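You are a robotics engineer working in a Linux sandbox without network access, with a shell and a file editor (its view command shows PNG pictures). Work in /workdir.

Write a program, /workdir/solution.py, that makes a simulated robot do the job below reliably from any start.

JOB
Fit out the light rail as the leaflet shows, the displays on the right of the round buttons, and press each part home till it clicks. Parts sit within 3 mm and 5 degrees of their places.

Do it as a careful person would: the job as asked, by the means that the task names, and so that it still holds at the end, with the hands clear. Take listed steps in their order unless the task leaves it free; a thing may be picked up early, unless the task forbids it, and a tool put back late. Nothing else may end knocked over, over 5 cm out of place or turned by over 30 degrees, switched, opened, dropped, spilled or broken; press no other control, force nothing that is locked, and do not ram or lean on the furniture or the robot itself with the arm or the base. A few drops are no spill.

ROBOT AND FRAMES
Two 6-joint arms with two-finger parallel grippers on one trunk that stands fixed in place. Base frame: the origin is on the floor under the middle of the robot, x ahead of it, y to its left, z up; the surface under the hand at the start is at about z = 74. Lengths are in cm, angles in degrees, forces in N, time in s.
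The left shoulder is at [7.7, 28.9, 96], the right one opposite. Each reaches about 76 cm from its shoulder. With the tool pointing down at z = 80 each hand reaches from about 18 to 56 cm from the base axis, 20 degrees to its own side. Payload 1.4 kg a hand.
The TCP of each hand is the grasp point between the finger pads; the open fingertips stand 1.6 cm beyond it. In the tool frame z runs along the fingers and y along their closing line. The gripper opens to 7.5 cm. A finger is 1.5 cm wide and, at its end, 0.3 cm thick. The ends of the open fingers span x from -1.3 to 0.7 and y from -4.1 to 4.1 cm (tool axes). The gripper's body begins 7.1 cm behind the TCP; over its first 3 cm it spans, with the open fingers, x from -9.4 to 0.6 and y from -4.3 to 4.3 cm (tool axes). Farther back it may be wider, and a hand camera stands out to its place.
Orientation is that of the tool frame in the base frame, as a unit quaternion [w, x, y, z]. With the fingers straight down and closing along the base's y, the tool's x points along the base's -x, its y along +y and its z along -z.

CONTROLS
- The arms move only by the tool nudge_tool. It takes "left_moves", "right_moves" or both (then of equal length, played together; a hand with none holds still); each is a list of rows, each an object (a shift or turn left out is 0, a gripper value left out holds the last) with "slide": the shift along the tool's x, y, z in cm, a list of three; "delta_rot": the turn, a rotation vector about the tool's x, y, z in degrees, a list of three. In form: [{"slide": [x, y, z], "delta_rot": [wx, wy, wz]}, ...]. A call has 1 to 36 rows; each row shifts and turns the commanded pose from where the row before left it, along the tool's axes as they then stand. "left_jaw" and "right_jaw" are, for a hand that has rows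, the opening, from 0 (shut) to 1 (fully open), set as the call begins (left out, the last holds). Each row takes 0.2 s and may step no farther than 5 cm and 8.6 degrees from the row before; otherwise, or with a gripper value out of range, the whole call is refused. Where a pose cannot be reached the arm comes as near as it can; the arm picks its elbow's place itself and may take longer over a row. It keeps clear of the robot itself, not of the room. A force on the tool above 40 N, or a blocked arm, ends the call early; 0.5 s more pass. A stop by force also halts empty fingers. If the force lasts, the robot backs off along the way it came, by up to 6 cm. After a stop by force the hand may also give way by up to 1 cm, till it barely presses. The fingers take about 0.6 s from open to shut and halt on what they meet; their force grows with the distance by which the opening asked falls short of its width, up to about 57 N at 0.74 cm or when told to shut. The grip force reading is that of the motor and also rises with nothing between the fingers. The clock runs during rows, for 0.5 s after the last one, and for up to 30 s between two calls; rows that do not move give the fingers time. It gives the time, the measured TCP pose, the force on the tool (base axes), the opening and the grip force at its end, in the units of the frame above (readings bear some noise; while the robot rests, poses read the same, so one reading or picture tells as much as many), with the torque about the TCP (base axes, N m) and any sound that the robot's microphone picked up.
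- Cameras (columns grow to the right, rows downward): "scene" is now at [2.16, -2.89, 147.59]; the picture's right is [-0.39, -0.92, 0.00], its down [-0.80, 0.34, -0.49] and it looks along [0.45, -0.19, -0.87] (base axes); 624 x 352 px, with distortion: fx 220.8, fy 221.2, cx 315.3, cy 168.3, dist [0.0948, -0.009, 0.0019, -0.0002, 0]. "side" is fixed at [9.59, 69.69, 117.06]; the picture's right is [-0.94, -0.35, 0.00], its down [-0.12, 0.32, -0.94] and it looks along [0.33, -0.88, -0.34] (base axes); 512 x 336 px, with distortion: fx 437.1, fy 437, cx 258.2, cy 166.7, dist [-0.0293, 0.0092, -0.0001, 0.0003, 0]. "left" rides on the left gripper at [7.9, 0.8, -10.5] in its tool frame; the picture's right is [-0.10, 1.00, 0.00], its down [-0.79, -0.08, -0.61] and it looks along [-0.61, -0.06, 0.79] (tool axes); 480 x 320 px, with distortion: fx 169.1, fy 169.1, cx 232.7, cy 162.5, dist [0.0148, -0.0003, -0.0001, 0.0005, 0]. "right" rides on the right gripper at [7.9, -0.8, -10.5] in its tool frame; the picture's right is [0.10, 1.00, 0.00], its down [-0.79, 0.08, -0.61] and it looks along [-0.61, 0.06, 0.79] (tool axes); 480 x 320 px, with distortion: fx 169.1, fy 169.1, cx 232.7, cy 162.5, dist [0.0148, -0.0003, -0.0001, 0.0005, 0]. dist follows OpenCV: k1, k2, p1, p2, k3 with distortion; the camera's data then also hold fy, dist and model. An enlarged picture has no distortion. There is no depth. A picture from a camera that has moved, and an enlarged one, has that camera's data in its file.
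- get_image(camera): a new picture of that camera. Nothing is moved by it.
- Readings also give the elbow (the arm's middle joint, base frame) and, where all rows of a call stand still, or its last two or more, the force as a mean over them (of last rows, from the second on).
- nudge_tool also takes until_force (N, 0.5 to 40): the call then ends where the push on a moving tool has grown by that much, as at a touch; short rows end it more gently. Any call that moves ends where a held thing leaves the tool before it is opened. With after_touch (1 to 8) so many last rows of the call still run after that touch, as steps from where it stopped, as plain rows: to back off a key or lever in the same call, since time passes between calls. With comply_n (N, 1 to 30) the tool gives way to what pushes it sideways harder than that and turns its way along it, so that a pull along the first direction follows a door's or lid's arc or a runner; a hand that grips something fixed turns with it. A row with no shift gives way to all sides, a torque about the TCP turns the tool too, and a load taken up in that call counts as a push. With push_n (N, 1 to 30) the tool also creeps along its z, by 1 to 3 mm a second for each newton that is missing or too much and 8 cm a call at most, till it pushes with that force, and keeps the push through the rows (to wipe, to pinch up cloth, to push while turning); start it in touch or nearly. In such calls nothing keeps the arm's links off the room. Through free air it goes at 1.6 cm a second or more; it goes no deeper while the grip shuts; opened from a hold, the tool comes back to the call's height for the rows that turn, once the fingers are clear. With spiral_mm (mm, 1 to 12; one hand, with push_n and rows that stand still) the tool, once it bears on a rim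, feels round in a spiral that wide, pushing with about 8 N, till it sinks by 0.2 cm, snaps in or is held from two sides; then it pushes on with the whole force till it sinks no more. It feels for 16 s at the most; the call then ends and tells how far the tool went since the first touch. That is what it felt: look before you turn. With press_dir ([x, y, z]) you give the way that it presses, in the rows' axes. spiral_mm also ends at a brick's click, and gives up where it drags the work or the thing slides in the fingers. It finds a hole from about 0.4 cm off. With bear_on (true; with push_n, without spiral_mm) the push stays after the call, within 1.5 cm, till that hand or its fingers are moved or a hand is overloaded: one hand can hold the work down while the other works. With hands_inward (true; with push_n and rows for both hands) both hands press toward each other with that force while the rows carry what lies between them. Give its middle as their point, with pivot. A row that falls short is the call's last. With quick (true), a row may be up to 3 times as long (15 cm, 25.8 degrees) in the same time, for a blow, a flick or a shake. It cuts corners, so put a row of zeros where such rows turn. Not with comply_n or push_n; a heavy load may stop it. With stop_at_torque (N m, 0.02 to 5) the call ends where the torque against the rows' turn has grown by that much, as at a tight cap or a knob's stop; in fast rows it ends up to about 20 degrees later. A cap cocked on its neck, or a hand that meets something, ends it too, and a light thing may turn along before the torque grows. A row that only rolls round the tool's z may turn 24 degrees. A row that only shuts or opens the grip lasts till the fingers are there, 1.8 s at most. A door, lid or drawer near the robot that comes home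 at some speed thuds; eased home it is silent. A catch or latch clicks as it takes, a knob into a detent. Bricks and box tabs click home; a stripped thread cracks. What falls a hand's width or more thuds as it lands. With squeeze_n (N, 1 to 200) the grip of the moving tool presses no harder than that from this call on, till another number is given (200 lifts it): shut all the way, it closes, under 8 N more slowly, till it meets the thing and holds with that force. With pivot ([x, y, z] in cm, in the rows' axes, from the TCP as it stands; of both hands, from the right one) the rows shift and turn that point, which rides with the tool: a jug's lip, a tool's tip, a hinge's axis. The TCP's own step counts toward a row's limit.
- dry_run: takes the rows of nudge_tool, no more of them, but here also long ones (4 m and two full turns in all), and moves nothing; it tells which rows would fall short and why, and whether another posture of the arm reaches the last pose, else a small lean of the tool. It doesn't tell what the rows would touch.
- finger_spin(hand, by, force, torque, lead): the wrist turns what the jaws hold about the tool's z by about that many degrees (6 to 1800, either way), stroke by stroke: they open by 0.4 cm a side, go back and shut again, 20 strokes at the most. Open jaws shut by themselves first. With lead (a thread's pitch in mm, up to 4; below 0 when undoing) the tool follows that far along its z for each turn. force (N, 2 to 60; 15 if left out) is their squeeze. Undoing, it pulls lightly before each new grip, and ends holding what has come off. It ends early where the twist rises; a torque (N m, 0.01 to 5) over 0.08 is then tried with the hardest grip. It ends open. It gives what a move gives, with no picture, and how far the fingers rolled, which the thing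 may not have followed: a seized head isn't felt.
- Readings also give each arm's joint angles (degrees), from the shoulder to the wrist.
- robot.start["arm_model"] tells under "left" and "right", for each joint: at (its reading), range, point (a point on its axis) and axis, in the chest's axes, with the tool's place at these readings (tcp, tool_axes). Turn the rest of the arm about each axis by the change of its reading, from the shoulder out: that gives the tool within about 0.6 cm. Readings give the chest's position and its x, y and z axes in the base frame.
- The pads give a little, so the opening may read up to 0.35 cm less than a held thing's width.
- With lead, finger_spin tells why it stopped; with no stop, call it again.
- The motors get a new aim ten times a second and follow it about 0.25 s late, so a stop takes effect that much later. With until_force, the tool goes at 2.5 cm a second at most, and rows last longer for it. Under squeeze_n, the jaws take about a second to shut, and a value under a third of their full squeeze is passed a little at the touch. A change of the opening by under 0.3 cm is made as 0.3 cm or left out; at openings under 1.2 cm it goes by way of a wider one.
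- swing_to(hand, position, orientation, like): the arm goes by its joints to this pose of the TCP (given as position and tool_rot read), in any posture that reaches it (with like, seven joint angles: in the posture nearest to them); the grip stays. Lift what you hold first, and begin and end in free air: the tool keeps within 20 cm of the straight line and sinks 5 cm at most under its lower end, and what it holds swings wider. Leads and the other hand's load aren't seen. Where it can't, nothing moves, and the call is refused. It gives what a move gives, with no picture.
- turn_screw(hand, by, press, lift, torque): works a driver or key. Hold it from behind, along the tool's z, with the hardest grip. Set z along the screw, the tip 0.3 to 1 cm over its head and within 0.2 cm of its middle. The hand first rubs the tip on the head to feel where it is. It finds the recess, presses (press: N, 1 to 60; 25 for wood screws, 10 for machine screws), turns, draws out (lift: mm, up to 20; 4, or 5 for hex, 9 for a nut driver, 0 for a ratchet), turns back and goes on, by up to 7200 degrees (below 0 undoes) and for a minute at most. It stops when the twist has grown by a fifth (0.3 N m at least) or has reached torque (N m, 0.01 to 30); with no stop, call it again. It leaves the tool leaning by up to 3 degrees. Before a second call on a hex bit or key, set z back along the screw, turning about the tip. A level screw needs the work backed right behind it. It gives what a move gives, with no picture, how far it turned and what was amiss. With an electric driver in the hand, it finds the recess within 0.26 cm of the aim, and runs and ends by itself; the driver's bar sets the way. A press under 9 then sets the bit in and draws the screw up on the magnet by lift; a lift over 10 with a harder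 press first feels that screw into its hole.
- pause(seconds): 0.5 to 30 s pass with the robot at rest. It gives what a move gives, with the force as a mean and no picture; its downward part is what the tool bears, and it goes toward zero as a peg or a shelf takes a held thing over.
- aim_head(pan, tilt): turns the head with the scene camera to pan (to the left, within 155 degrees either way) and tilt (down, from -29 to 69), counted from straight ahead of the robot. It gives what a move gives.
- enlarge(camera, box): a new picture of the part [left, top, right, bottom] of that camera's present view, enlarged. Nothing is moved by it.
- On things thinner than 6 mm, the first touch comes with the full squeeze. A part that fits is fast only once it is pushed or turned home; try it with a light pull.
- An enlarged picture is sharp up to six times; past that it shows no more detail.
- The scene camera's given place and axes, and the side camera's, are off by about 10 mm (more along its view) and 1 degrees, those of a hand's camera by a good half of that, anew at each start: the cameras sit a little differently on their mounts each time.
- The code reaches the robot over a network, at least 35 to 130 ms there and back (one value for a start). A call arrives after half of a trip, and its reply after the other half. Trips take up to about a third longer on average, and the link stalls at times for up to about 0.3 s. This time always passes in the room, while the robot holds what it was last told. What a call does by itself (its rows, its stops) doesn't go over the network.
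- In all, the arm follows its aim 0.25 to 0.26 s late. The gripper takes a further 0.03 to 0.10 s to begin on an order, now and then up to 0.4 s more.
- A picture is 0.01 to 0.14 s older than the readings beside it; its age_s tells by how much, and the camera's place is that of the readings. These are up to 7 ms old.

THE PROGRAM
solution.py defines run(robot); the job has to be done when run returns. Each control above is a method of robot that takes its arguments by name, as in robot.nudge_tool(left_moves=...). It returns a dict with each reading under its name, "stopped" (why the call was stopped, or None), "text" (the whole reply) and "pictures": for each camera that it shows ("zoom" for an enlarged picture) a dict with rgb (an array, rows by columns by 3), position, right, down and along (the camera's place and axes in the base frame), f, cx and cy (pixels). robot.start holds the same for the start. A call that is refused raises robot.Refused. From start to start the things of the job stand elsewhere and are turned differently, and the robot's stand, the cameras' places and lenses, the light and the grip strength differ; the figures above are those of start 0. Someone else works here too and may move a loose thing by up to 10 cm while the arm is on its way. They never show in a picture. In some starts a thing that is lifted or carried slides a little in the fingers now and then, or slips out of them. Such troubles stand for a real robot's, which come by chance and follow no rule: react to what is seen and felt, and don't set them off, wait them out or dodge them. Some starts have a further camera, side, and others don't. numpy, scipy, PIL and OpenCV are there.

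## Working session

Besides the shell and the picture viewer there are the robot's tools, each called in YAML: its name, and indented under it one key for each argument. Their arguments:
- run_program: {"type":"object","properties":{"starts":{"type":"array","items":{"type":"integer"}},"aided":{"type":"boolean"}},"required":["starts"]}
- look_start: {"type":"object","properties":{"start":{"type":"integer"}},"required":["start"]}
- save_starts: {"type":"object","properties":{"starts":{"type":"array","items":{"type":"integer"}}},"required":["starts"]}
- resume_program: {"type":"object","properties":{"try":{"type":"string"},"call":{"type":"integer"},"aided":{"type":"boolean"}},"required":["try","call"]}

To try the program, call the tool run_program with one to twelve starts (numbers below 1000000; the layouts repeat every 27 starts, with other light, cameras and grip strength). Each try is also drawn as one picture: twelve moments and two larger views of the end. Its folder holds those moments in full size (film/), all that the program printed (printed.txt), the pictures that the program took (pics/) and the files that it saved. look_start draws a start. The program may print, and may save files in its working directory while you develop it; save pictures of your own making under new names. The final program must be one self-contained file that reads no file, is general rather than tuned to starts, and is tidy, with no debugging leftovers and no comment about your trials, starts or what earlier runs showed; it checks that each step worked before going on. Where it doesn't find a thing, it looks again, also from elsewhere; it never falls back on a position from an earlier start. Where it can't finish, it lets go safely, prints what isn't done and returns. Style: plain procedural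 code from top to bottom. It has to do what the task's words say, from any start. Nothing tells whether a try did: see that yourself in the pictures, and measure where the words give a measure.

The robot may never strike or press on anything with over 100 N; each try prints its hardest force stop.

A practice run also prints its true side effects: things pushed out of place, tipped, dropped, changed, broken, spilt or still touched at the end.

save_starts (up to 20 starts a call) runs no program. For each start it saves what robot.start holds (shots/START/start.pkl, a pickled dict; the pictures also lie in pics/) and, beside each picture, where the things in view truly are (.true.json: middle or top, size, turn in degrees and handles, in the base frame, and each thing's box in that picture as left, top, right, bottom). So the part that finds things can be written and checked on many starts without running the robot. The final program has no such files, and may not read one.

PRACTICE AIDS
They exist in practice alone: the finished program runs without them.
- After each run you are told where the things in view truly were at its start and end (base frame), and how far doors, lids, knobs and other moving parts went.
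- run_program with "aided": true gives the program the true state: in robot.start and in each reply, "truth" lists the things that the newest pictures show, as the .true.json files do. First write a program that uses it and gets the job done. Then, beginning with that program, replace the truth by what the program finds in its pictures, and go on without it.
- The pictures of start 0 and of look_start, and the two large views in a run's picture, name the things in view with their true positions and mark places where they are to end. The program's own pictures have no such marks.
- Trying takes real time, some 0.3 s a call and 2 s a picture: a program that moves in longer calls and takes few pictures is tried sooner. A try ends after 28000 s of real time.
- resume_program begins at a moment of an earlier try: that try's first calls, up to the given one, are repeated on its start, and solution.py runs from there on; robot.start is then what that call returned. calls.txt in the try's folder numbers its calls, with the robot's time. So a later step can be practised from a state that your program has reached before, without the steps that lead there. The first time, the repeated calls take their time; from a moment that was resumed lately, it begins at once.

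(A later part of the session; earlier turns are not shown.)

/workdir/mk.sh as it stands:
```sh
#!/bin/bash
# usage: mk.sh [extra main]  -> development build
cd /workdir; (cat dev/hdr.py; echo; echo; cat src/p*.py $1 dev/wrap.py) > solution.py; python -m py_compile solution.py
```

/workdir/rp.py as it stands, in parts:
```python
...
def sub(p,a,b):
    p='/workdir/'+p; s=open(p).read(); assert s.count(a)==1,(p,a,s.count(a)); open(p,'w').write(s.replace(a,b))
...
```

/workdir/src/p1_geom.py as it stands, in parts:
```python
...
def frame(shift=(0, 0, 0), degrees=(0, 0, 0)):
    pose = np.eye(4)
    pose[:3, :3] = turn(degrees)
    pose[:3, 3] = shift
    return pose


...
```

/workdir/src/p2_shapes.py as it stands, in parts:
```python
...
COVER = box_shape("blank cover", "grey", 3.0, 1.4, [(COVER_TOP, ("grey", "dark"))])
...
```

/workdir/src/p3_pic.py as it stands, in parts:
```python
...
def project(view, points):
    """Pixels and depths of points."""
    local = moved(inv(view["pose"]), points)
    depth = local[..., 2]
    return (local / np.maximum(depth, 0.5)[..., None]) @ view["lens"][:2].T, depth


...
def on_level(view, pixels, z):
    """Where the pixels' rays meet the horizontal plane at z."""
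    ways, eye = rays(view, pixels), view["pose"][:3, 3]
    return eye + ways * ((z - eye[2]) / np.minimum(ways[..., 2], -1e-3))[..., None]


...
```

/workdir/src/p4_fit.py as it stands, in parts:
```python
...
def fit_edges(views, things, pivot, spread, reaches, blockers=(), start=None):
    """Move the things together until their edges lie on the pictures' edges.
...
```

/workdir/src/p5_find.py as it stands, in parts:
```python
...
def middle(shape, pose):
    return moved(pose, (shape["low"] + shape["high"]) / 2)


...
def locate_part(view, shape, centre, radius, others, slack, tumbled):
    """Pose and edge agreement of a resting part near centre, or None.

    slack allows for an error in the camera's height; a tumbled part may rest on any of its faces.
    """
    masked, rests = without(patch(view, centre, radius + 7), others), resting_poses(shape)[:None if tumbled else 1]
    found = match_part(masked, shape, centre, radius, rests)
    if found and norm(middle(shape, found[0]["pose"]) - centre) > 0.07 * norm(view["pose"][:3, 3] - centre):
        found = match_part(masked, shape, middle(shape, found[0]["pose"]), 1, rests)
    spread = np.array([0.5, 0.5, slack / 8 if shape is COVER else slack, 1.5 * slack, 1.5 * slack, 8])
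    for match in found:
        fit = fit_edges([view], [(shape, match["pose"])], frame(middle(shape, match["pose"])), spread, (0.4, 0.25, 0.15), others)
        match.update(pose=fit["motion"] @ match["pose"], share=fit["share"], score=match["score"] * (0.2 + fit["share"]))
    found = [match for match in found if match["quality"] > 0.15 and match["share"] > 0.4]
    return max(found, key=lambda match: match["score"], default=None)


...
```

```bash
cd /workdir && cat src/p9_survey.py src/pa_cal.py src/pb_plan.py dev/hdr.py dev/wrap.py; cat ld.py rp.py
```

```text
# ---------------------------------------------------------------- surveying the bench

def mat_pixels(view):
    """Pixels of the middle of the bench, most of which show the mat."""
    pixels = project(view, [(x, y, TABLE) for x in np.arange(28, 62, 0.5) for y in np.arange(-40, 35, 0.5)])[0]
    return sample(view["rgb"], pixels[in_sight(view, pixels)][None])


def balanced_gains(picture, pose):
    return white_balance(mat_pixels(make_view(picture, pose, np.ones(3, np.float32))))


def scene_views(cell, zoom=4):
    """The scene camera's view, and a sharper one of the bench that is joined from enlarged pictures."""
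    picture = cell["robot"].get_image(camera="scene")["pictures"]["scene"]
    pose = cell["scene error"] @ camera_pose(picture)
    gains = balanced_gains(picture, pose)
    wide = make_view(picture, pose, gains)
    size = np.array(wide["hidden"].shape[::-1]) // zoom
    corner = np.round(project(wide, WORK_CENTRE - [1, 8, 0])[0] - size * [1.4, 0.95]).astype(int)
    warp = np.array([[zoom, 0, -zoom * corner[0]], [0, zoom, -zoom * corner[1]], [0, 0, 1.0]])
    extent = tuple(int(pixels) for pixels in zoom * size * [2.8, 1.9])
    blurred = cv2.warpAffine(wide["rgb"], warp[:2], extent)
    sharp = {"rgb": blurred.copy(), "lens": warp @ wide["lens"], "pose": pose, "hidden": np.zeros(extent[::-1], np.uint8)}
    for place in product(range(3), range(2)):
        start = corner + np.round(0.9 * size * place).astype(int)
        reply = cell["robot"].enlarge(camera="scene", box=np.r_[start, start + size].tolist())
        tile = make_view(reply["pictures"]["zoom"], pose, gains)
        onto = (sharp["lens"] @ inv(tile["lens"]))[:2]
        rgb = cv2.warpAffine(tile["rgb"], onto, extent)
        filled = cv2.warpAffine(np.ones(tile["hidden"].shape, np.float32), onto, extent) > 0.999
        sharp["rgb"][filled] = rgb[filled] * np.median((blurred[filled] + 1) / (rgb[filled] + 1), axis=0)
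    return wide, sharp


def find_rail(cell, wide, sharp):
    """Find the rail, and take its being level on the table to correct the scene camera."""
    pivot = frame(WORK_CENTRE, (0, 0, -90))
    guess = pivot @ frame((-RAIL_SPAN / 2, 0, 0))
    for spread, tries in (([14, 8, 1, 0.01, 0.01, 8], 50000), ([16, 10, 1.5, 0.01, 0.01, 30], 300000)):
        rough = search_rail(wide, guess, pivot, np.array(spread), tries) @ guess
        fit = fit_edges([sharp], [(RAIL, rough)], rough @ frame((RAIL_SPAN / 2, 0, 0)),
                        np.array([1, 1, 1, 0.1, 1, 2]), (0.8, 0.5, 0.3, 0.25))
        if fit["share"] > 0.65:
            seen = fit["motion"] @ rough
            cell["rail"] = frame((*seen[:2, 3], TABLE + RAIL_HEIGHT), (0, 0, heading(seen[:, 0])))
            cell["scene error"] = cell["rail"] @ inv(seen)
            sharp["pose"] = cell["scene error"] @ sharp["pose"]
            return True
    return False


def find_leaflet(cell, wide):
    """Find the leaflet behind the rail, and return the modules in the order in which it shows them."""
    pivot = cell["rail"] @ frame((RAIL_SPAN / 2, 21, -RAIL_HEIGHT))
    grid = np.array([(x, 0, z) for x in np.arange(-23.25, 23.3, 1.5) for z in np.arange(-2.25, 32.3, 1.5)])
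    weights = np.where((grid == grid.clip(LEAFLET["low"], LEAFLET["high"])).all(axis=1), 1.0, -1.0)
    guess = pivot @ LEAFLET_LEAN
    pose = search_bright(wide, moved(guess, grid), weights, pivot, np.array([10, 5, 0.1, 1, 0.3, 15]), 10000) @ guess
    cell["obstacles"] = [(DECK, np.eye(4)), (LEAFLET, pose)]
    page = np.array([[(x, 0, z) for x in np.arange(-20, 20, 0.3)] for z in np.arange(2, 29, 0.3)])
    page = sample(wide["rgb"], project(wide, moved(pose, page))[0])
    peaks = [cv2.minMaxLoc(cv2.blur(likeness(page, module["colour"]), (9, 5))) for module in MODULES]
    if min(peak[1] for peak in peaks) < 0.4:
        return None
    return [MODULES[index] for index in np.argsort([peak[3][0] for peak in peaks])]


def survey(cell, sharp, shapes):
    """Note where the bare mat is, and where the loose parts of these shapes lie."""
    mat = cv2.morphologyEx(np.uint8(likeness(cv2.blur(sharp["rgb"], (5, 5)), "mat") > 0.5), cv2.MORPH_OPEN, np.ones((9, 9)))
    _, labels, stats, _ = cv2.connectedComponentsWithStats(mat)
    bench = np.zeros_like(mat)
    paint(bench, np.argwhere(labels == 1 + np.argmax(stats[1:, cv2.CC_STAT_AREA]))[:, ::-1])
    cell["bench"] = dict(sharp, hidden=1 - bench)
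    others = fixed_things(cell) + cell["obstacles"]
    cell["loose"] = []
    for shape in MODULES + [BEACON, TERMINATOR, CONTROLLER, COVER]:
        wanted = sum(other is shape for other in shapes)
        if wanted:
            area = without(cell["bench"], others)["hidden"] == 0
            for match in find_parts(sharp, shape, others, area, shape["name"] in cell["tumbled"])[:wanted]:
                cell["loose"].append({"shape": shape, "pose": match["pose"], "seen by": [], "match": match})
                others.append((shape, match["pose"]))


# ---------------------------------------------------------------- looking with the hands

# Distance along the rail from the hand's own end, roll, outward lean, sideways lean and stand-off.
CALIBRATION_VIEWS = [(12, 0, 10, 0, 16), (5, 50, 0, 0, 12), (15, 85, 15, 20, 11), (30, 0, 35, 0, 13),
                     (22, -50, 20, 0, 9), (8, -85, 5, -20, 9), (10, -10, -10, 10, 7), (20, 20, 25, -15, 14)]
FINGERTIP_BOX = [113, 40, 353, 200]


def take_picture(cell, hand, box=None):
    if box is None:
        picture = cell["robot"].get_image(camera=hand)["pictures"][hand]
    else:
        picture = cell["robot"].enlarge(camera=hand, box=box)["pictures"]["zoom"]
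    cell[hand]["read"] = camera_pose(picture) @ inv(cell[hand]["mount as read"])
    return picture


def hand_view(cell, hand, picture):
    tool = tool_pose(cell, hand)
    view = make_view(picture, tool @ cell[hand]["mount"], cell[hand]["gains"])
    hide_hand(view, tool, cell[hand]["jaws"])
    return view


def look(cell, hand, centre=None, zoom=2):
    """The hand camera's whole view, or an enlarged one around a point."""
    if centre is None:
        return hand_view(cell, hand, take_picture(cell, hand))
    whole = hand_view(cell, hand, cell["robot"].start["pictures"][hand])
    size = np.array(whole["hidden"].shape[::-1])
    start = np.clip(project(whole, centre)[0] - size / zoom / 2, 0, size - size / zoom)
    return hand_view(cell, hand, take_picture(cell, hand, np.r_[start, start + size / zoom].astype(int).tolist()))


def learn(cell, hand, view, fit, pivot):
    """Refit the arm's errors to all its sightings of the rail, this one included."""
    arm = cell[hand]
    doubt = inv(fit["information"] + 1e-3 * np.eye(6)) + np.diag(np.square([0.08] * 3 + [3, 0.3, 0.3]))
    arm["sightings"].append((posture(hand, cell[hand]["read"]), inv(pivot) @ inv(fit["motion"]) @ view["pose"],
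                             pivot, np.linalg.cholesky(inv(doubt)).T))
    refit_errors(arm)


def refit_errors(arm):
    def misses(scaled):
        errors = ERROR_MEANS + ERROR_SPREADS * scaled
        return np.concatenate([scaled] + [weight @ twist(camera @ inv(bent_pose(errors, *stance) @ arm["mount"]) @ pivot)
                                          for stance, camera, pivot, weight in arm["sightings"]])

    best = least_squares(misses, (arm["errors"] - ERROR_MEANS) / ERROR_SPREADS, method="lm", xtol=1e-2, ftol=1e-2)
    arm["errors"] = ERROR_MEANS + ERROR_SPREADS * best.x


def calibrate(cell, hand):
    """Look at the rail from several sides to learn where the hand, its camera and its fingertips truly are."""
    arm, close_ups = cell[hand], []
    make_way(cell, hand)
    for along, roll, outward, sideways, distance in CALIBRATION_VIEWS:
        pivot = cell["rail"] @ frame((along if hand == "left" else RAIL_SPAN - along, 0, 0))
        facing = frame(pivot[:3, 3], (0, 0, heading(pivot[:3, 3] - arm_base(hand))))
        tools = (facing @ frame(degrees=(sideways, -lean, 0)) @ frame((0, 0, distance), (0, 0, roll)) @ DOWN
                 for lean in range(outward, 41, 5))
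        tool = next((tool for tool in tools if reach_margin(cell, hand, tool) > 5), None)
        if tool is None or len(arm["sightings"]) == 7:
            continue
        travel(cell, hand, tool)
        picture = take_picture(cell, hand)
        if not close_ups:
            arm["gains"] = balanced_gains(picture, tool_pose(cell, hand) @ arm["mount"])
        views = [hand_view(cell, hand, picture), hand_view(cell, hand, take_picture(cell, hand, FINGERTIP_BOX))]
        close_ups.append(views[1])
        rough = search_rail(views[0], cell["rail"], tool @ frame((0, 0, -15)), np.array([1.2] * 3 + [2.5] * 3), 10000)
        fit = fit_edges(views, [(RAIL, cell["rail"])], pivot, np.array([5] * 3 + [10] * 3), (0.6, 0.3, 0.15, 0.12), start=rough)
        trace("cal", hand, fit["share"], twist(inv(pivot) @ fit["motion"] @ pivot))
        if fit["share"] > 0.72:
            learn(cell, hand, views[0], fit, pivot)
    if len(arm["sightings"]) < 3:
        return False
    tips = find_fingertips(close_ups)
    if len(tips) == 2:
        arm["mount"] = fit_mount(close_ups[0], arm["mount"], tips)
        refit_errors(arm)
    return len(tips) == 2


def new_cell(robot):
    cell = {"robot": robot, "scene error": np.eye(4), "rail": None, "obstacles": [], "loose": [], "fitted": [],
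            "tumbled": set(), "clicked": False}
    for hand in SIDES:
        cell[hand] = {"gains": np.ones(3, np.float32), "errors": ERROR_MEANS, "sightings": []}
    note(cell, robot.start)
    for hand in SIDES:
        cell[hand]["mount"] = cell[hand]["mount as read"] = inv(cell[hand]["read"]) @ camera_pose(robot.start["pictures"][hand])
    return cell


# ---------------------------------------------------------------- planning

PAD = np.array([-0.1, 0, 0.6])
TIP_CORNERS = [(-1.3, 0, 1.6), (0.7, 0, 1.6)]
JAW_GAP = 1.7
STAGING_COST = 2.5


def grip_width(shape, grasp):
    return np.abs(grasp[..., :3, 1]).round() @ np.ptp(np.vstack([shape["body"], shape["plug"]]), axis=0)


def list_grasps(shape):
    """Tool poses in the part's frame, each with the fingers as deep as the table and the rail allow."""
    centre, half = (shape["low"] + shape["high"]) / 2, (shape["high"] - shape["low"]) / 2
    closings = [frame(centre, (0, 0, yaw)) for yaw in range(0, 360, 180 if shape["round"] else 90)]
    closings += [frame(centre + [0, 0, shape["plug"][:, 2].min() / 2], (roll, 0, 0)) for roll in (-90, 90)]
    grasps = []
    for closing, tilt in product(closings, range(-180, 180, 5)):
        grasp = closing @ frame(degrees=(0, tilt, 0)) @ DOWN @ frame(-PAD)
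        way = grasp[:3, 2]
        tips = (moved(grasp, TIP_CORNERS) - centre) * np.sign(way)
        excess = np.maximum(tips.max(axis=0) - half + 0.25, 0) * (np.abs(way) > 0.45)
        grasps.append(frame(-np.sign(way) * excess) @ grasp)
    return np.array(grasps)


def hover_pose(tool):
    return raised(tool @ frame((0, 0, -3)), 2.5)


def stance_costs(cell, part, poses, grasps, seated):
    """How awkward it is to hold the part at each pose (rows) with each hand and grasp (columns)."""
    tools, widths = poses[:, None] @ grasps, grip_width(part["shape"], grasps)
    tilt = np.degrees(np.arccos(np.clip(-tools[..., 2, 2], -1, 1)))
    usable = (tilt < 63) & (np.abs(tools[..., 2, 1]) < 0.1)
    costs = np.full((len(SIDES),) + tilt.shape, np.inf)
    for cost, hand in zip(costs, SIDES):
        spare = np.minimum(reach_margin(cell, hand, tools[usable]), reach_margin(cell, hand, hover_pose(tools[usable])))
        cost[usable] = np.where(spare > 4, 3 * ramp(spare, 18, 4) ** 2, np.inf)
    for width in np.unique(widths[np.isfinite(costs).any(axis=(0, 1))]):
        some = np.isfinite(costs).any(axis=0) & (widths == width)
        spheres = hand_spheres(width if seated else min(width + JAW_GAP, OPENING))
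        known, unsure = (fixed_things(cell), []) if seated else ([], fixed_things(cell))
        floor = TABLE if seated else lowest(part["shape"], poses[0])
        gap = np.minimum(*(clearance(stance, spheres, unsure + loose_things(cell, part), -np.inf)
                           for stance in (tools[some], hover_pose(tools[some]))))
        free = (clearance(tools[some], spheres, known, floor) > 0.12) & (gap > 0)
        costs[:, some] += np.where(free, 3 * ramp(gap, 1.2, 0) ** 2, np.inf)
    insecure = (widths + JAW_GAP > OPENING) | (np.abs(grasps[:, 2, 1]) > 0.5)
    camera_low = tools[..., 2, 0] < 0
    return np.hstack(costs + insecure + (tilt / (np.where(camera_low, 20, 28) if seated else 50)) ** 2)


def staging_poses(cell, part):
    """Poses at a few free spots between the arms where the part may be set down to be taken anew."""
    spots = np.array([frame((x, y, TABLE)) for x in range(30, 62, 2) for y in range(-24, 25, 2)])
    room = clearance(raised(spots, 1), np.zeros((1, 4)), fixed_things(cell) + loose_things(cell, part), -np.inf)
    for edge in lathe([(5, 0)])[::9]:
        room *= in_sight(cell["bench"], project(cell["bench"], spots[:, :3, 3] + edge)[0], 0)
    distance = np.max([norm((spots[:, :3, 3] - arm_base(hand))[:, :2], axis=1) for hand in SIDES], axis=0)
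    chosen = []
    for index in np.argsort(distance - 4 * np.minimum(room, 8)):
        if room[index] > 5 and len(chosen) < 4 and all(norm(spots[index] - spot) > 9 for spot in chosen):
            chosen.append(spots[index])
    rests = resting_poses(part["shape"])
    rests = rests[:1] if rests[0][2, :3] @ part["pose"][2, :3] > 0.9 else rests
    return np.array([spot @ frame(degrees=(0, 0, yaw)) @ rest
                     for spot, yaw, rest in product(chosen, range(0, 360, 20), rests)]).reshape(-1, 4, 4)


def plan_transfer(cell, part, seat):
    """The first leg of the easiest way of a part to its seat, by way of staging spots where need be."""
    grasps = list_grasps(part["shape"])
    sources, targets = twins(part["shape"], part["pose"]), twins(part["shape"], seat)
    taking, fitting = stance_costs(cell, part, sources, grasps, False), stance_costs(cell, part, targets, grasps, True)
    leaving = fitting
    if (taking.min(axis=0) + fitting.min(axis=0)).min() > STAGING_COST:
        spots = staging_poses(cell, part)
        staging, targets = stance_costs(cell, part, spots, grasps, False), np.concatenate([targets, spots])
        for _ in range(4):
            onward = (staging + leaving.min(axis=0)).min(axis=1, keepdims=True)
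            leaving = np.vstack([fitting, staging + STAGING_COST + onward])
    totals = taking.min(axis=0) + leaving.min(axis=0)
    best = np.argmin(totals)
    target = np.argmin(leaving[:, best])
    return {"cost": totals[best], "part": part, "hand": list(SIDES)[best // len(grasps)], "grasp": grasps[best % len(grasps)],
            "source": sources[np.argmin(taking[:, best])], "target": targets[target], "final": target < len(fitting)}


def list_seats(cell, modules):
    """Shape and pose of every part on the finished rail, the narrow ones before their wide neighbours."""
    seats = [(COVER, x) for x, _ in POCKETS[2::2]] + [(TERMINATOR, RAIL_SPAN), (TERMINATOR, 0)]
    seats += [(module, x) for module, (x, _) in zip(modules, POCKETS[1::2])] + [(CONTROLLER, POCKETS[0][0])]
    seats = [(shape, cell["rail"] @ frame((x, 0, 0))) for shape, x in seats]
    return seats + [(BEACON, seats[-1][1] @ SOCKET)]


from itertools import accumulate, product

import cv2
import numpy as np
from numpy.linalg import inv, norm
from scipy.optimize import least_squares
from scipy.spatial.transform import Rotation


import pickle as _pk, sys as _sys, time as _time, traceback as _tb, zlib as _zl
np.set_printoptions(precision=2, suppress=True, linewidth=200)
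_LOG = []
_OUT = []


def trace(*a):
    _OUT.append(f"[{len(_LOG)}] " + " ".join(f"{x:.2f}" if isinstance(x, (float, np.floating)) else str(x) for x in a))


def extra(cell):
    return " / ".join(l.split(":", 1)[1][:90] for l in cell["reading"]["text"].splitlines() if "first touch" in l or l.startswith("t:"))


def tilts(p):
    return [round(np.degrees(np.arcsin(np.clip((p[k] @ p["grasp"])[2, 0], -1, 1)))) for k in ("source", "target")]


class _Rec:
    def __init__(s, r):
        s._r = r; s.start = r.start; s.Refused = r.Refused

    def __getattr__(s, n):
        def f(**k):
            try:
                x = getattr(s._r, n)(**k)
            except s._r.Refused as e:
                _LOG.append((n, k, str(e))); trace("REFUSED", n, e); raise
            _LOG.append((n, k, x))
            if x.get("stopped"): trace("STOP", x["stopped"][8:130].replace("; the commanded pose is now the measured one", ""))
            if "out of reach" in x["text"]: trace("REACH", x["text"].split("can:")[1].split("\n")[0][:110])
            for key in x:
                if "sound" in key or "heard" in key: trace("SOUND", x[key])
            return x
        return f


_run = run


def run(robot):
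    t0 = _time.process_time()
    try:
        _run(_Rec(robot))
    except Exception:
        _OUT.append(_tb.format_exc()); print(_tb.format_exc()[-600:])
    trace("cpu", _time.process_time() - t0)
    open("out.txt", "w").write("\n".join(_OUT) + "\n")
    _pk.dump((robot.start, _LOG), open("log.pkl", "wb"))
    _pk.dump(_SNAP, open("snap.pkl", "wb"))


_SNAP = []
_look = look


def look(cell, hand, *a, **k):
    v = _look(cell, hand, *a, **k); f = _sys._getframe(1); lo = {}
    g = f
    while g is not None and g.f_code.co_name != "run":
        lo = {**g.f_locals, **lo}; g = g.f_back
    part = lo.get("part") or lo.get("plan", {}).get("part")
    if part:
        _SNAP.append(dict(i=len(_LOG), hand=hand, pose=v["pose"], tool=tool_pose(cell, hand), jaw=cell[hand]["jaws"], gains=cell[hand]["gains"],
                      rail=cell["rail"], leaflet=cell["obstacles"][1][1], fitted=[(s["name"], p) for s, p in cell["fitted"]],
                      loose=[(q["shape"]["name"], q["pose"]) for q in cell["loose"] if q is not part], by=f.f_code.co_name, by2=f.f_back.f_code.co_name,
                      name=part["shape"]["name"], part=part["pose"], **{n: lo.get("plan", {}).get(n) for n in ("held", "target", "seen", "source", "grasp")}))
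    return v
import pickle,glob,sys,time,json
for f in ['dev/hdr.py']+sorted(glob.glob('src/p*.py')): exec(compile(open(f).read(),f,'exec'))
from ml import mont
np.set_printoptions(precision=3,suppress=True,linewidth=170)
def rpose(r,h):
    T=frame(r[h+'_position']); T[:3,:3]=Rotation.from_quat(np.roll(r[h+'_tool_rot'],-1)).as_matrix(); return T
def draw(v,things,gain=1.3,blockers=(),reach=.15):
    im=np.clip(v['rgb']*gain,0,255).astype(np.uint8).copy()
    cs,_=cv2.findContours(v['hidden'],cv2.RETR_LIST,cv2.CHAIN_APPROX_SIMPLE); cv2.drawContours(im,cs,-1,(255,128,0),1)
    m=match_edges(v,things,blockers,reach)
    if len(m):
        e=edge_misses(v,m,np.eye(4)); u=project(v,m[:,:3])[0]
        for p,ee,s,n in zip(u,e,m[:,7],m[:,9]): cv2.circle(im,tuple(np.round(p).astype(int)),1,(255,0,255) if s<.3 else (0,255,255) if abs(ee)<2.5*n else (255,0,0),-1)
    return im
def trace(*a): print(*[f"{x:.2f}" if isinstance(x,(float,np.floating)) else x for x in a])
class Replay:
    class Refused(Exception): pass
    def __init__(s,d):
        s.start,s.L=pickle.load(open(d+'/log.pkl','rb')); s.i=0
    def __getattr__(s,n):
        def f(**k):
            e=s.L[s.i]; assert e[0]==n,(s.i,e[0],n); s.i+=1; return e[2]
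        return f
def things(x):
    t=x.get('truth'); return t['things'] if isinstance(t,dict) else t
def u8(v,g=1.2): return np.clip(v['rgb']*g,0,255).astype(np.uint8).copy()
ALL=MODULES+[BEACON,TERMINATOR,TERMINATOR,CONTROLLER,COVER,COVER,COVER]
def tname(sh): return 'light module' if 'module' in sh['name'] else sh['name']
def compare(cell,T):
    out=[];P=[]
    for p in cell['loose']:
        sh=p['shape'];c=moved(p['pose'],(sh['low']+sh['high']-[0,0,PLUG])/2)
        t=min([t for t in T if t['name']==tname(sh)],key=lambda t:norm(c-t['centre']))
        dy=wrapped(heading(p['pose'][:3,2 if sh['round'] else 0])-t['yaw']); dy=wrapped(2*dy)/2 if sh is COVER else dy
        P.append((sh,c-t['centre'],dy,np.degrees(np.arccos(p['pose'][2,2].clip(-1,1)))-t['tilt'],p.get('match')))
    m=np.median([p[1] for p in P],0)
    for sh,e,dy,dt,ma in P:
        if norm(e-m)>1.5 or abs(dy)>10 or abs(dt)>10: out.append(f"{sh['name']} {(e-m).round(1)} yaw {dy:.0f} tilt {dt:.0f} q {ma['quality']:.2f} s {ma['share']:.2f}")
    return len(P),m.round(1),out
BY={s['name']:s for s in ALL}
def snaps(d):
    L=pickle.load(open(d+'/log.pkl','rb'))[1]; S=pickle.load(open(d+'/snap.pkl','rb'))
    # rigid motion true base -> my world, from the first snapshot's loose parts
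    T=things(next(e[2] for e in L if e[0]=='get_image')); A=[];B=[]
    for n,p in S[0]['loose']:
        sh=BY[n]; c=centre_of(sh,p); t=min([t for t in T if t['name']==tname(sh)],key=lambda t:norm(c-t['centre']))
        if not sh['round'] and norm(c-t['centre'])<4: A.append(t['centre'][:2]); B.append(c[:2])
    A=np.array(A)@[1,1j];B=np.array(B)@[1,1j]; a=np.angle(((B-B.mean())*np.conj(A-A.mean())).sum()); t=B.mean()-A.mean()*np.exp(1j*a)
    W=frame((t.real,t.imag,0),(0,0,np.degrees(a)))
    for s in S:
        x=L[s['i']-1][2]; s['picture']=list(x['pictures'].values())[0]; s['truth']=things(x) or []; s['W']=W; s['wide']='dist' in s['picture']
        s['shape']=BY[s['name']]; s['fixed']=[(RAIL,s['rail'])]+[(BY[n],p) for n,p in s['fitted']]
        s['others']=s['fixed']+[(DECK,np.eye(4)),(LEAFLET,s['leaflet'])]+[(BY[n],p) for n,p in s['loose']]; s['d']=d.split('/')[-1]
    return S,L
def centre_of(sh,p): return moved(p,(sh['low']+sh['high']-[0,0,PLUG])/2)
def sview(s):
    v=make_view(s['picture'],s['pose'],s['gains']); hide_hand(v,s['tool'],s['jaw']); return v
def true_of(s,c):
    T=[t for t in s['truth'] if t['name']==tname(s['shape'])]
    return min(T,key=lambda t:norm(moved(s['W'],t['centre'])-c)) if T else None
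def dirs(a): return sorted(sum([glob.glob('runs/'+x) for x in a],[]))
def crop(im,v,c,h=110):
    u=np.round(project(v,c)[0]).astype(int); im=cv2.copyMakeBorder(im,h,h,h,h,0); u=np.clip(u,0,[479,319]); return im[u[1]:u[1]+2*h,u[0]:u[0]+2*h].copy()
def true_rail(L):
    T=next(things(e[2]) for e in L[::-1] if isinstance(e[2],dict) and things(e[2]) and any(t['name']=='zone controller' for t in things(e[2])))
    c=[t for t in T if t['name']=='zone controller'][0]['centre']; return frame((round(c[0]),round(c[1]+4.65-.42)+.42,76.4),(0,0,-90))
def true_view(s,R):
    """view in the TRUE base frame, from the rail"""
    v=sview(s); hp=s['tool']@frame((0,0,1))
    f=fit_edges([v],s['fixed'],hp,np.array([1,1,1,2,2,2.]),(.6,.3,.15,.1,.1),[({'low':np.array([-3,-3,-2.]),'high':np.array([3,3,2.])},hp)])
    M=R@inv(s['rail'])@inv(f['motion']); return dict(v,pose=M@v['pose']),M,f
def true_pose(t,sh):
    return frame(t['centre'],(0,0,t['yaw']))@frame(-(sh['low']+sh['high']-[0,0,PLUG])/2)
import re
def sub(p,a,b):
    p='/workdir/'+p; s=open(p).read(); assert s.count(a)==1,(p,a,s.count(a)); open(p,'w').write(s.replace(a,b))
def fn(p,name,new):
    """replace a whole top-level function"""
    p='/workdir/'+p; s=open(p).read(); i=s.index('def '+name+'('); m=re.search(r'\n\n\n',s[i:]); j=i+m.end() if m else len(s)
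    open(p,'w').write(s[:i]+(new.strip('\n')+'\n\n\n' if new.strip() else '')+s[j:])
```

```bash
cd /workdir && cat ch.py && export OMP_NUM_THREADS=1 && timeout 500 python ch.py cover '009_*' | tail -50
```

```text
exec(open("ld.py").read())
# replay the chain inspect -> check -> held -> seat views, against the true held offset
OUT=[]; trace=lambda *a:OUT.append(a)
ims=[]; import os
for d in dirs(sys.argv[2:]):
    S,L=snaps(d); R=true_rail(L); n9=0
    for k,s in enumerate(S[:-1]):
        if s['by']!='take' or S[k-1]['by']!='take' or S[k+1]['by']!='sight_seat' or sys.argv[1] not in s['name']: continue
        n9+=1
        if n9>5: continue
        h=s['hand']; sh=s['shape']; a,c=S[k-2],S[k-1]; Q=[]
        for q in S[k+1:k+9]:
            if q['by']!='sight_seat' or q['by2']!='line_up': break
            Q.append(q)
        hs=[]
        for q in Q[:4]:
            v,M,f=true_view(q,R); tool=M@q['tool']; T=[t for t in q['truth'] if t['name']==tname(sh)]
            if T and f['share']>.85: hs.append(moved(inv(tool),min(T,key=lambda t:norm(t['centre']-tool[:3,3]))['centre']))
        if not hs: continue
        hs=np.median(hs,0)
        j=max(j for j in range(c['i'],s['i']) if L[j][1].get(h+'_jaw')==0)
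        err=[l for l in open(d+'/out.txt') if '] True [' in l or '] False [' in l][h=='right']; err=np.array(err.split('[')[2].split(']')[0].split(),float)
        shut=bent_pose(err,*posture(h,rpose(L[j][2],h)))
        cen=middle(sh,s['part']); cen[2]=75.4
        m=locate_part(sview(a),sh,cen,3,a['others'],.4,False)
        if m is None: print('none'); continue
        src=nearest_twin(sh,m['pose'],s['part']); e=lambda held:(centre_of(sh,held)-hs)[[0,2]].round(2)
        o=f"{d[-6:]} {s['i']} seen {e(inv(shut)@src)} {m['share']:.2f}"
        f=fit_edges([sview(c)],[(sh,src)],frame(middle(sh,src)),np.array([.15,.15,.25,.3,.3,1.5]),(.4,.25,.15),c['others']); src=f['motion']@src
        o+=f" chk {e(inv(shut)@src)} {f['share']:.2f}"
        G=list_grasps(sh); TW=twins(sh,src); dd=[(norm(twist(inv(t@g)@shut)[3:]),i,jj) for i,t in enumerate(TW) for jj,g in enumerate(G) if (t@g)[:3,2]@shut[:3,2]>.99]; _,i,jj=min(dd)
        held=frame((inv(shut)@TW[i]@G[jj])[:3,3]*[1,0,1])@inv(G[jj]); plan={'hand':h,'part':{'shape':sh},'held':held,'grasp':G[jj]}
        for n,q in enumerate([s]+[q for q in Q if not q['wide']]):
            tool_pose=lambda *a:q['tool']; OUT.clear(); v=sview(q); track_held({},plan,v,.06 if n else .25)
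            o+=f" | {e(plan['held'])} p{twist(plan['held']@inv(held))[4]:.0f} {OUT[0][2]:.2f}"+('*' if len(OUT)>1 else '')
            if n in (0,2): ims.append(crop(draw(v,[(sh,q['tool']@plan['held'])],2),v,middle(sh,q['tool']@plan['held']),80))
        print(o.replace('  ',' '))
mont(ims,'v/a.png',8,1.2)
start3 69 seen [-0.26 0.57] 0.85 chk [-0.08 0.31] 0.74 | [0.06 0.02] p-1 0.89 | [0.06 0.01] p-1 0.79 | [ 0.07 -0. ] p-1 0.90 | [ 0.08 -0.01] p-1 0.93 | [ 0.09 -0.02] p-1 0.91
start3 168 seen [-0.16 0.02] 0.68 chk [-0.02 -0.07] 0.80 | [-0.06 0.03] p0 0.70 | [-0.05 0. ] p-0 0.75 | [-0.04 -0.01] p-0 0.80 | [-0.02 -0.02] p-0 0.79
start3 208 seen [0.26 0.29] 0.66 chk [0.24 0.21] 0.72 | [0.21 0.42] p0 0.90 | [0.21 0.41] p0 0.41* | [ 0.42 -0.28] p-24 0.40* | [ 0.42 -0.29] p-24 0.62 | [ 0.42 -0.29] p-24 0.66
start5 96 seen [ 0.2 -0.3] 0.66 chk [ 0.19 -0.18] 0.70 | [ 0.09 -0.09] p0 0.85 | [ 0.07 -0.09] p0 0.88 | [ 0.06 -0.08] p0 0.96 | [ 0.07 -0.08] p0 0.94 | [ 0.05 -0.08] p1 0.92
start5 163 seen [ 0.13 -0.12] 0.51 chk [-0.05 0.1 ] 0.73 | [-0.13 0.04] p1 0.95 | [-0.11 0.03] p1 0.96 | [-0.1  0.01] p0 0.97 | [-0.09 -0.02] p0 0.95
start5 236 seen [-0.02 -0.3 ] 0.51 chk [0.03 0.05] 0.78 | [-0.04 -0.1 ] p0 0.96 | [-0.04 -0.08] p0 0.98 | [-0.03 -0.09] p0 0.96 | [-0.01 -0.1 ] p-0 0.97 | [-0.01 -0.1 ] p-0 0.94
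start5 310 seen [-0.16 -0.26] 0.49 chk [-0.09 0.12] 0.81 | [ 0.01 -0.05] p0 0.96 | [ 0.01 -0.04] p0 0.98 | [ 0.03 -0.06] p0 0.98 | [ 0.05 -0.07] p-0 0.97
start6 50 seen [ 0.22 -0.23] 0.67 chk [ 0.31 -0.12] 0.73 | [ 0.13 -0.12] p0 0.87 | [ 0.11 -0.12] p1 0.92 | [ 0.1 -0.12] p1 0.88 | [ 0.1 -0.11] p1 0.88 | [ 0.1 -0.11] p1 0.91
start6 93 seen [-0.19 0.39] 0.90 chk [-0.13 0.16] 0.84 | [-0.09 -0.08] p-0 0.85 | [-0.08 -0.08] p-0 0.75 | [-0.07 -0.08] p-0 0.81 | [-0.07 -0.08] p-0 0.74 | [-0.06 -0.09] p-1 0.79
start6 156 seen [0.09 0.71] 0.81 chk [0.12 0.75] 0.51 | [-0.23 0.28] p-6 0.56* | [-0.24 0.29] p-6 0.81 | [-0.26 0.29] p-6 0.94 | [-0.26 0.29] p-6 0.91 | [-0.27 0.3 ] p-6 0.92
start9 64 seen [-0.11 0.45] 0.62 chk [-0.05 0.21] 0.85 | [-0.08 0.11] p-1 0.83 | [-0.08 0.11] p-1 0.82 | [-0.07 0.1 ] p-1 0.88 | [-0.07 0.09] p-1 0.79
start9 102 seen [ 0.03 -0.12] 0.70 chk [ 0.08 -0.26] 0.72 | [ 0.01 -0.16] p1 0.86 | [-0.  -0.16] p1 0.95 | [ 0.02 -0.15] p1 0.95 | [ 0.02 -0.16] p1 0.92
start9 181 seen [-0.08 -0.16] 0.80 chk [-0.22 -0.06] 0.84 | [-0.12 -0.11] p0 0.82 | [-0.09 -0.1 ] p0 0.90 | [-0.08 -0.12] p0 0.87 | [-0.07 -0.14] p-0 0.96
start9 241 seen [-0.2 -0.14] 0.65 chk [-0.18 0.08] 0.91 | [-0.09 -0.03] p-0 0.74 | [-0.08 -0.04] p-0 0.97 | [-0.06 -0.04] p-0 0.95 | [-0.04 -0.06] p-0 0.96 | [-0.04 -0.06] p-0 0.97
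start9 304 seen [-0.11 -0.03] 0.54 chk [-0.16 -0. ] 0.90 | [-0.07 -0.15] p1 0.96 | [-0.04 -0.13] p1 0.79 | [-0.03 -0.14] p1 0.96 | [-0.02 -0.15] p1 0.97 | [-0.02 -0.16] p0 0.90
```

```bash
cd /workdir && export OMP_NUM_THREADS=1 && python - <<'E'
from rp import *
sub('src/p5_find.py','''    spread = np.array([0.5, 0.5, slack / 8 if shape is COVER else slack, 1.5 * slack, 1.5 * slack, 8])
    for match in found:
        fit = fit_edges([view], [(shape, match["pose"])], frame(middle(shape, match["pose"])), spread, (0.4, 0.25, 0.15), others)
        match.update(pose=fit["motion"] @ match["pose"], share=fit["share"], score=match["score"] * (0.2 + fit["share"]))
''','''    spread = np.array([0.5, 0.5, slack, 1.5 * slack, 1.5 * slack, 8])
    for match in found:
        rough = middle(shape, match["pose"])
        fit = fit_edges([view], [(shape, match["pose"])], frame(rough), spread, (0.4, 0.25, 0.15), others)
        match.update(pose=fit["motion"] @ match["pose"], share=fit["share"], score=match["score"] * (0.2 + fit["share"]))
        if shape is COVER:  # Its dim outline tells its distance no better than the table's height does.
            seen = middle(shape, match["pose"])
            match["pose"][:3, 3] += 0.7 * (on_level(view, project(view, seen)[0], rough[2]) - seen)
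''')
E
timeout 500 python ch.py cover '009_*' | cut -c1-150; ./mk.sh
```

```text
start3 69 seen [-0.27 0.61] 0.85 chk [-0.1  0.39] 0.70 | [0.05 0.03] p-1 0.87 | [0.05 0.02] p-1 0.79 | [0.07 0.01] p-1 0.86 | [ 0.07 -0.01] p-1 0.93 |
start3 168 seen [-0.14 0.13] 0.88 chk [-0.03 -0.04] 0.81 | [-0.06 0.03] p-0 0.70 | [-0.05 0.01] p-0 0.76 | [-0.04 -0.01] p-0 0.82 | [-0.02 -0.01] p-0 
start3 208 seen [0.25 0.34] 0.71 chk [0.22 0.23] 0.72 | [0.21 0.42] p0 0.90 | [0.21 0.42] p0 0.41* | [0.13 0.7 ] p-17 0.40* | [0.14 0.69] p-17 0.77 | 
start5 96 seen [ 0.22 -0.18] 0.87 chk [ 0.18 -0.15] 0.73 | [ 0.08 -0.09] p0 0.85 | [ 0.06 -0.08] p0 0.90 | [ 0.06 -0.07] p0 0.95 | [ 0.07 -0.08] p0 0.
start5 163 seen [0.13 0.05] 0.80 chk [-0.07 0.14] 0.77 | [-0.13 0.05] p1 0.95 | [-0.12 0.04] p0 0.96 | [-0.1  0.01] p0 0.97 | [-0.09 -0.02] p0 0.95
start5 236 seen [-0.01 -0.14] 0.86 chk [0.02 0.09] 0.76 | [-0.04 -0.1 ] p0 0.96 | [-0.04 -0.08] p0 0.98 | [-0.03 -0.09] p0 0.96 | [-0.01 -0.09] p-0 0.
start5 310 seen [-0.17 -0.12] 0.67 chk [-0.11 0.15] 0.79 | [ 0.  -0.04] p0 0.92 | [ 0.01 -0.04] p0 0.98 | [ 0.03 -0.05] p0 0.97 | [ 0.04 -0.07] p-0 0.
start6 50 seen [ 0.22 -0.15] 0.67 chk [ 0.29 -0.07] 0.79 | [ 0.12 -0.11] p0 0.85 | [ 0.1 -0.1] p0 0.92 | [ 0.09 -0.1 ] p0 0.88 | [ 0.08 -0.1 ] p0 0.89
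start6 93 seen [-0.15 0.27] 0.88 chk [-0.09 0.1 ] 0.82 | [-0.07 -0.1 ] p-0 0.85 | [-0.06 -0.1 ] p-0 0.76 | [-0.06 -0.11] p-0 0.79 | [-0.04 -0.1 ] p-0 
start6 156 seen [0.09 0.72] 0.83 chk [0.11 0.76] 0.52 | [-0.23 0.28] p-6 0.58* | [-0.24 0.29] p-6 0.81 | [-0.26 0.29] p-6 0.94 | [-0.26 0.29] p-6 0.91
start9 64 seen [0.  0.57] 0.74 chk [0.03 0.56] 0.60 | [-0.09 0.12] p-1 0.46* | [-0.09 0.12] p-1 0.84 | [-0.08 0.11] p-1 0.86 | [-0.08 0.1 ] p-1 0.78
start9 102 seen [-0.13 0.13] 0.76 chk [-0.17 0.11] 0.82 | [-0.1 -0.03] p-0 0.86 | [-0.09 -0.04] p0 0.93 | [-0.07 -0.04] p-0 0.95 | [-0.06 -0.06] p-0 0
start9 181 seen [-0.22 0.1 ] 0.96 chk [-0.3  0.08] 0.89 | [-0.19 -0.03] p-0 0.83 | [-0.15 -0.02] p-0 0.87 | [-0.14 -0.04] p-0 0.88 | [-0.13 -0.06] p-0
start9 241 seen [-0.14 0.11] 0.98 chk [-0.21 0.14] 0.91 | [-0.11 0. ] p-0 0.74 | [-0.11 -0. ] p-0 0.97 | [-0.08 -0.01] p-0 0.96 | [-0.07 -0.02] p-0 0.
start9 304 seen [-0.07 0.14] 0.96 chk [-0.18 0.03] 0.90 | [-0.08 -0.13] p1 0.98 | [-0.05 -0.12] p1 0.78 | [-0.04 -0.12] p1 0.98 | [-0.04 -0.12] p1 0.9
```

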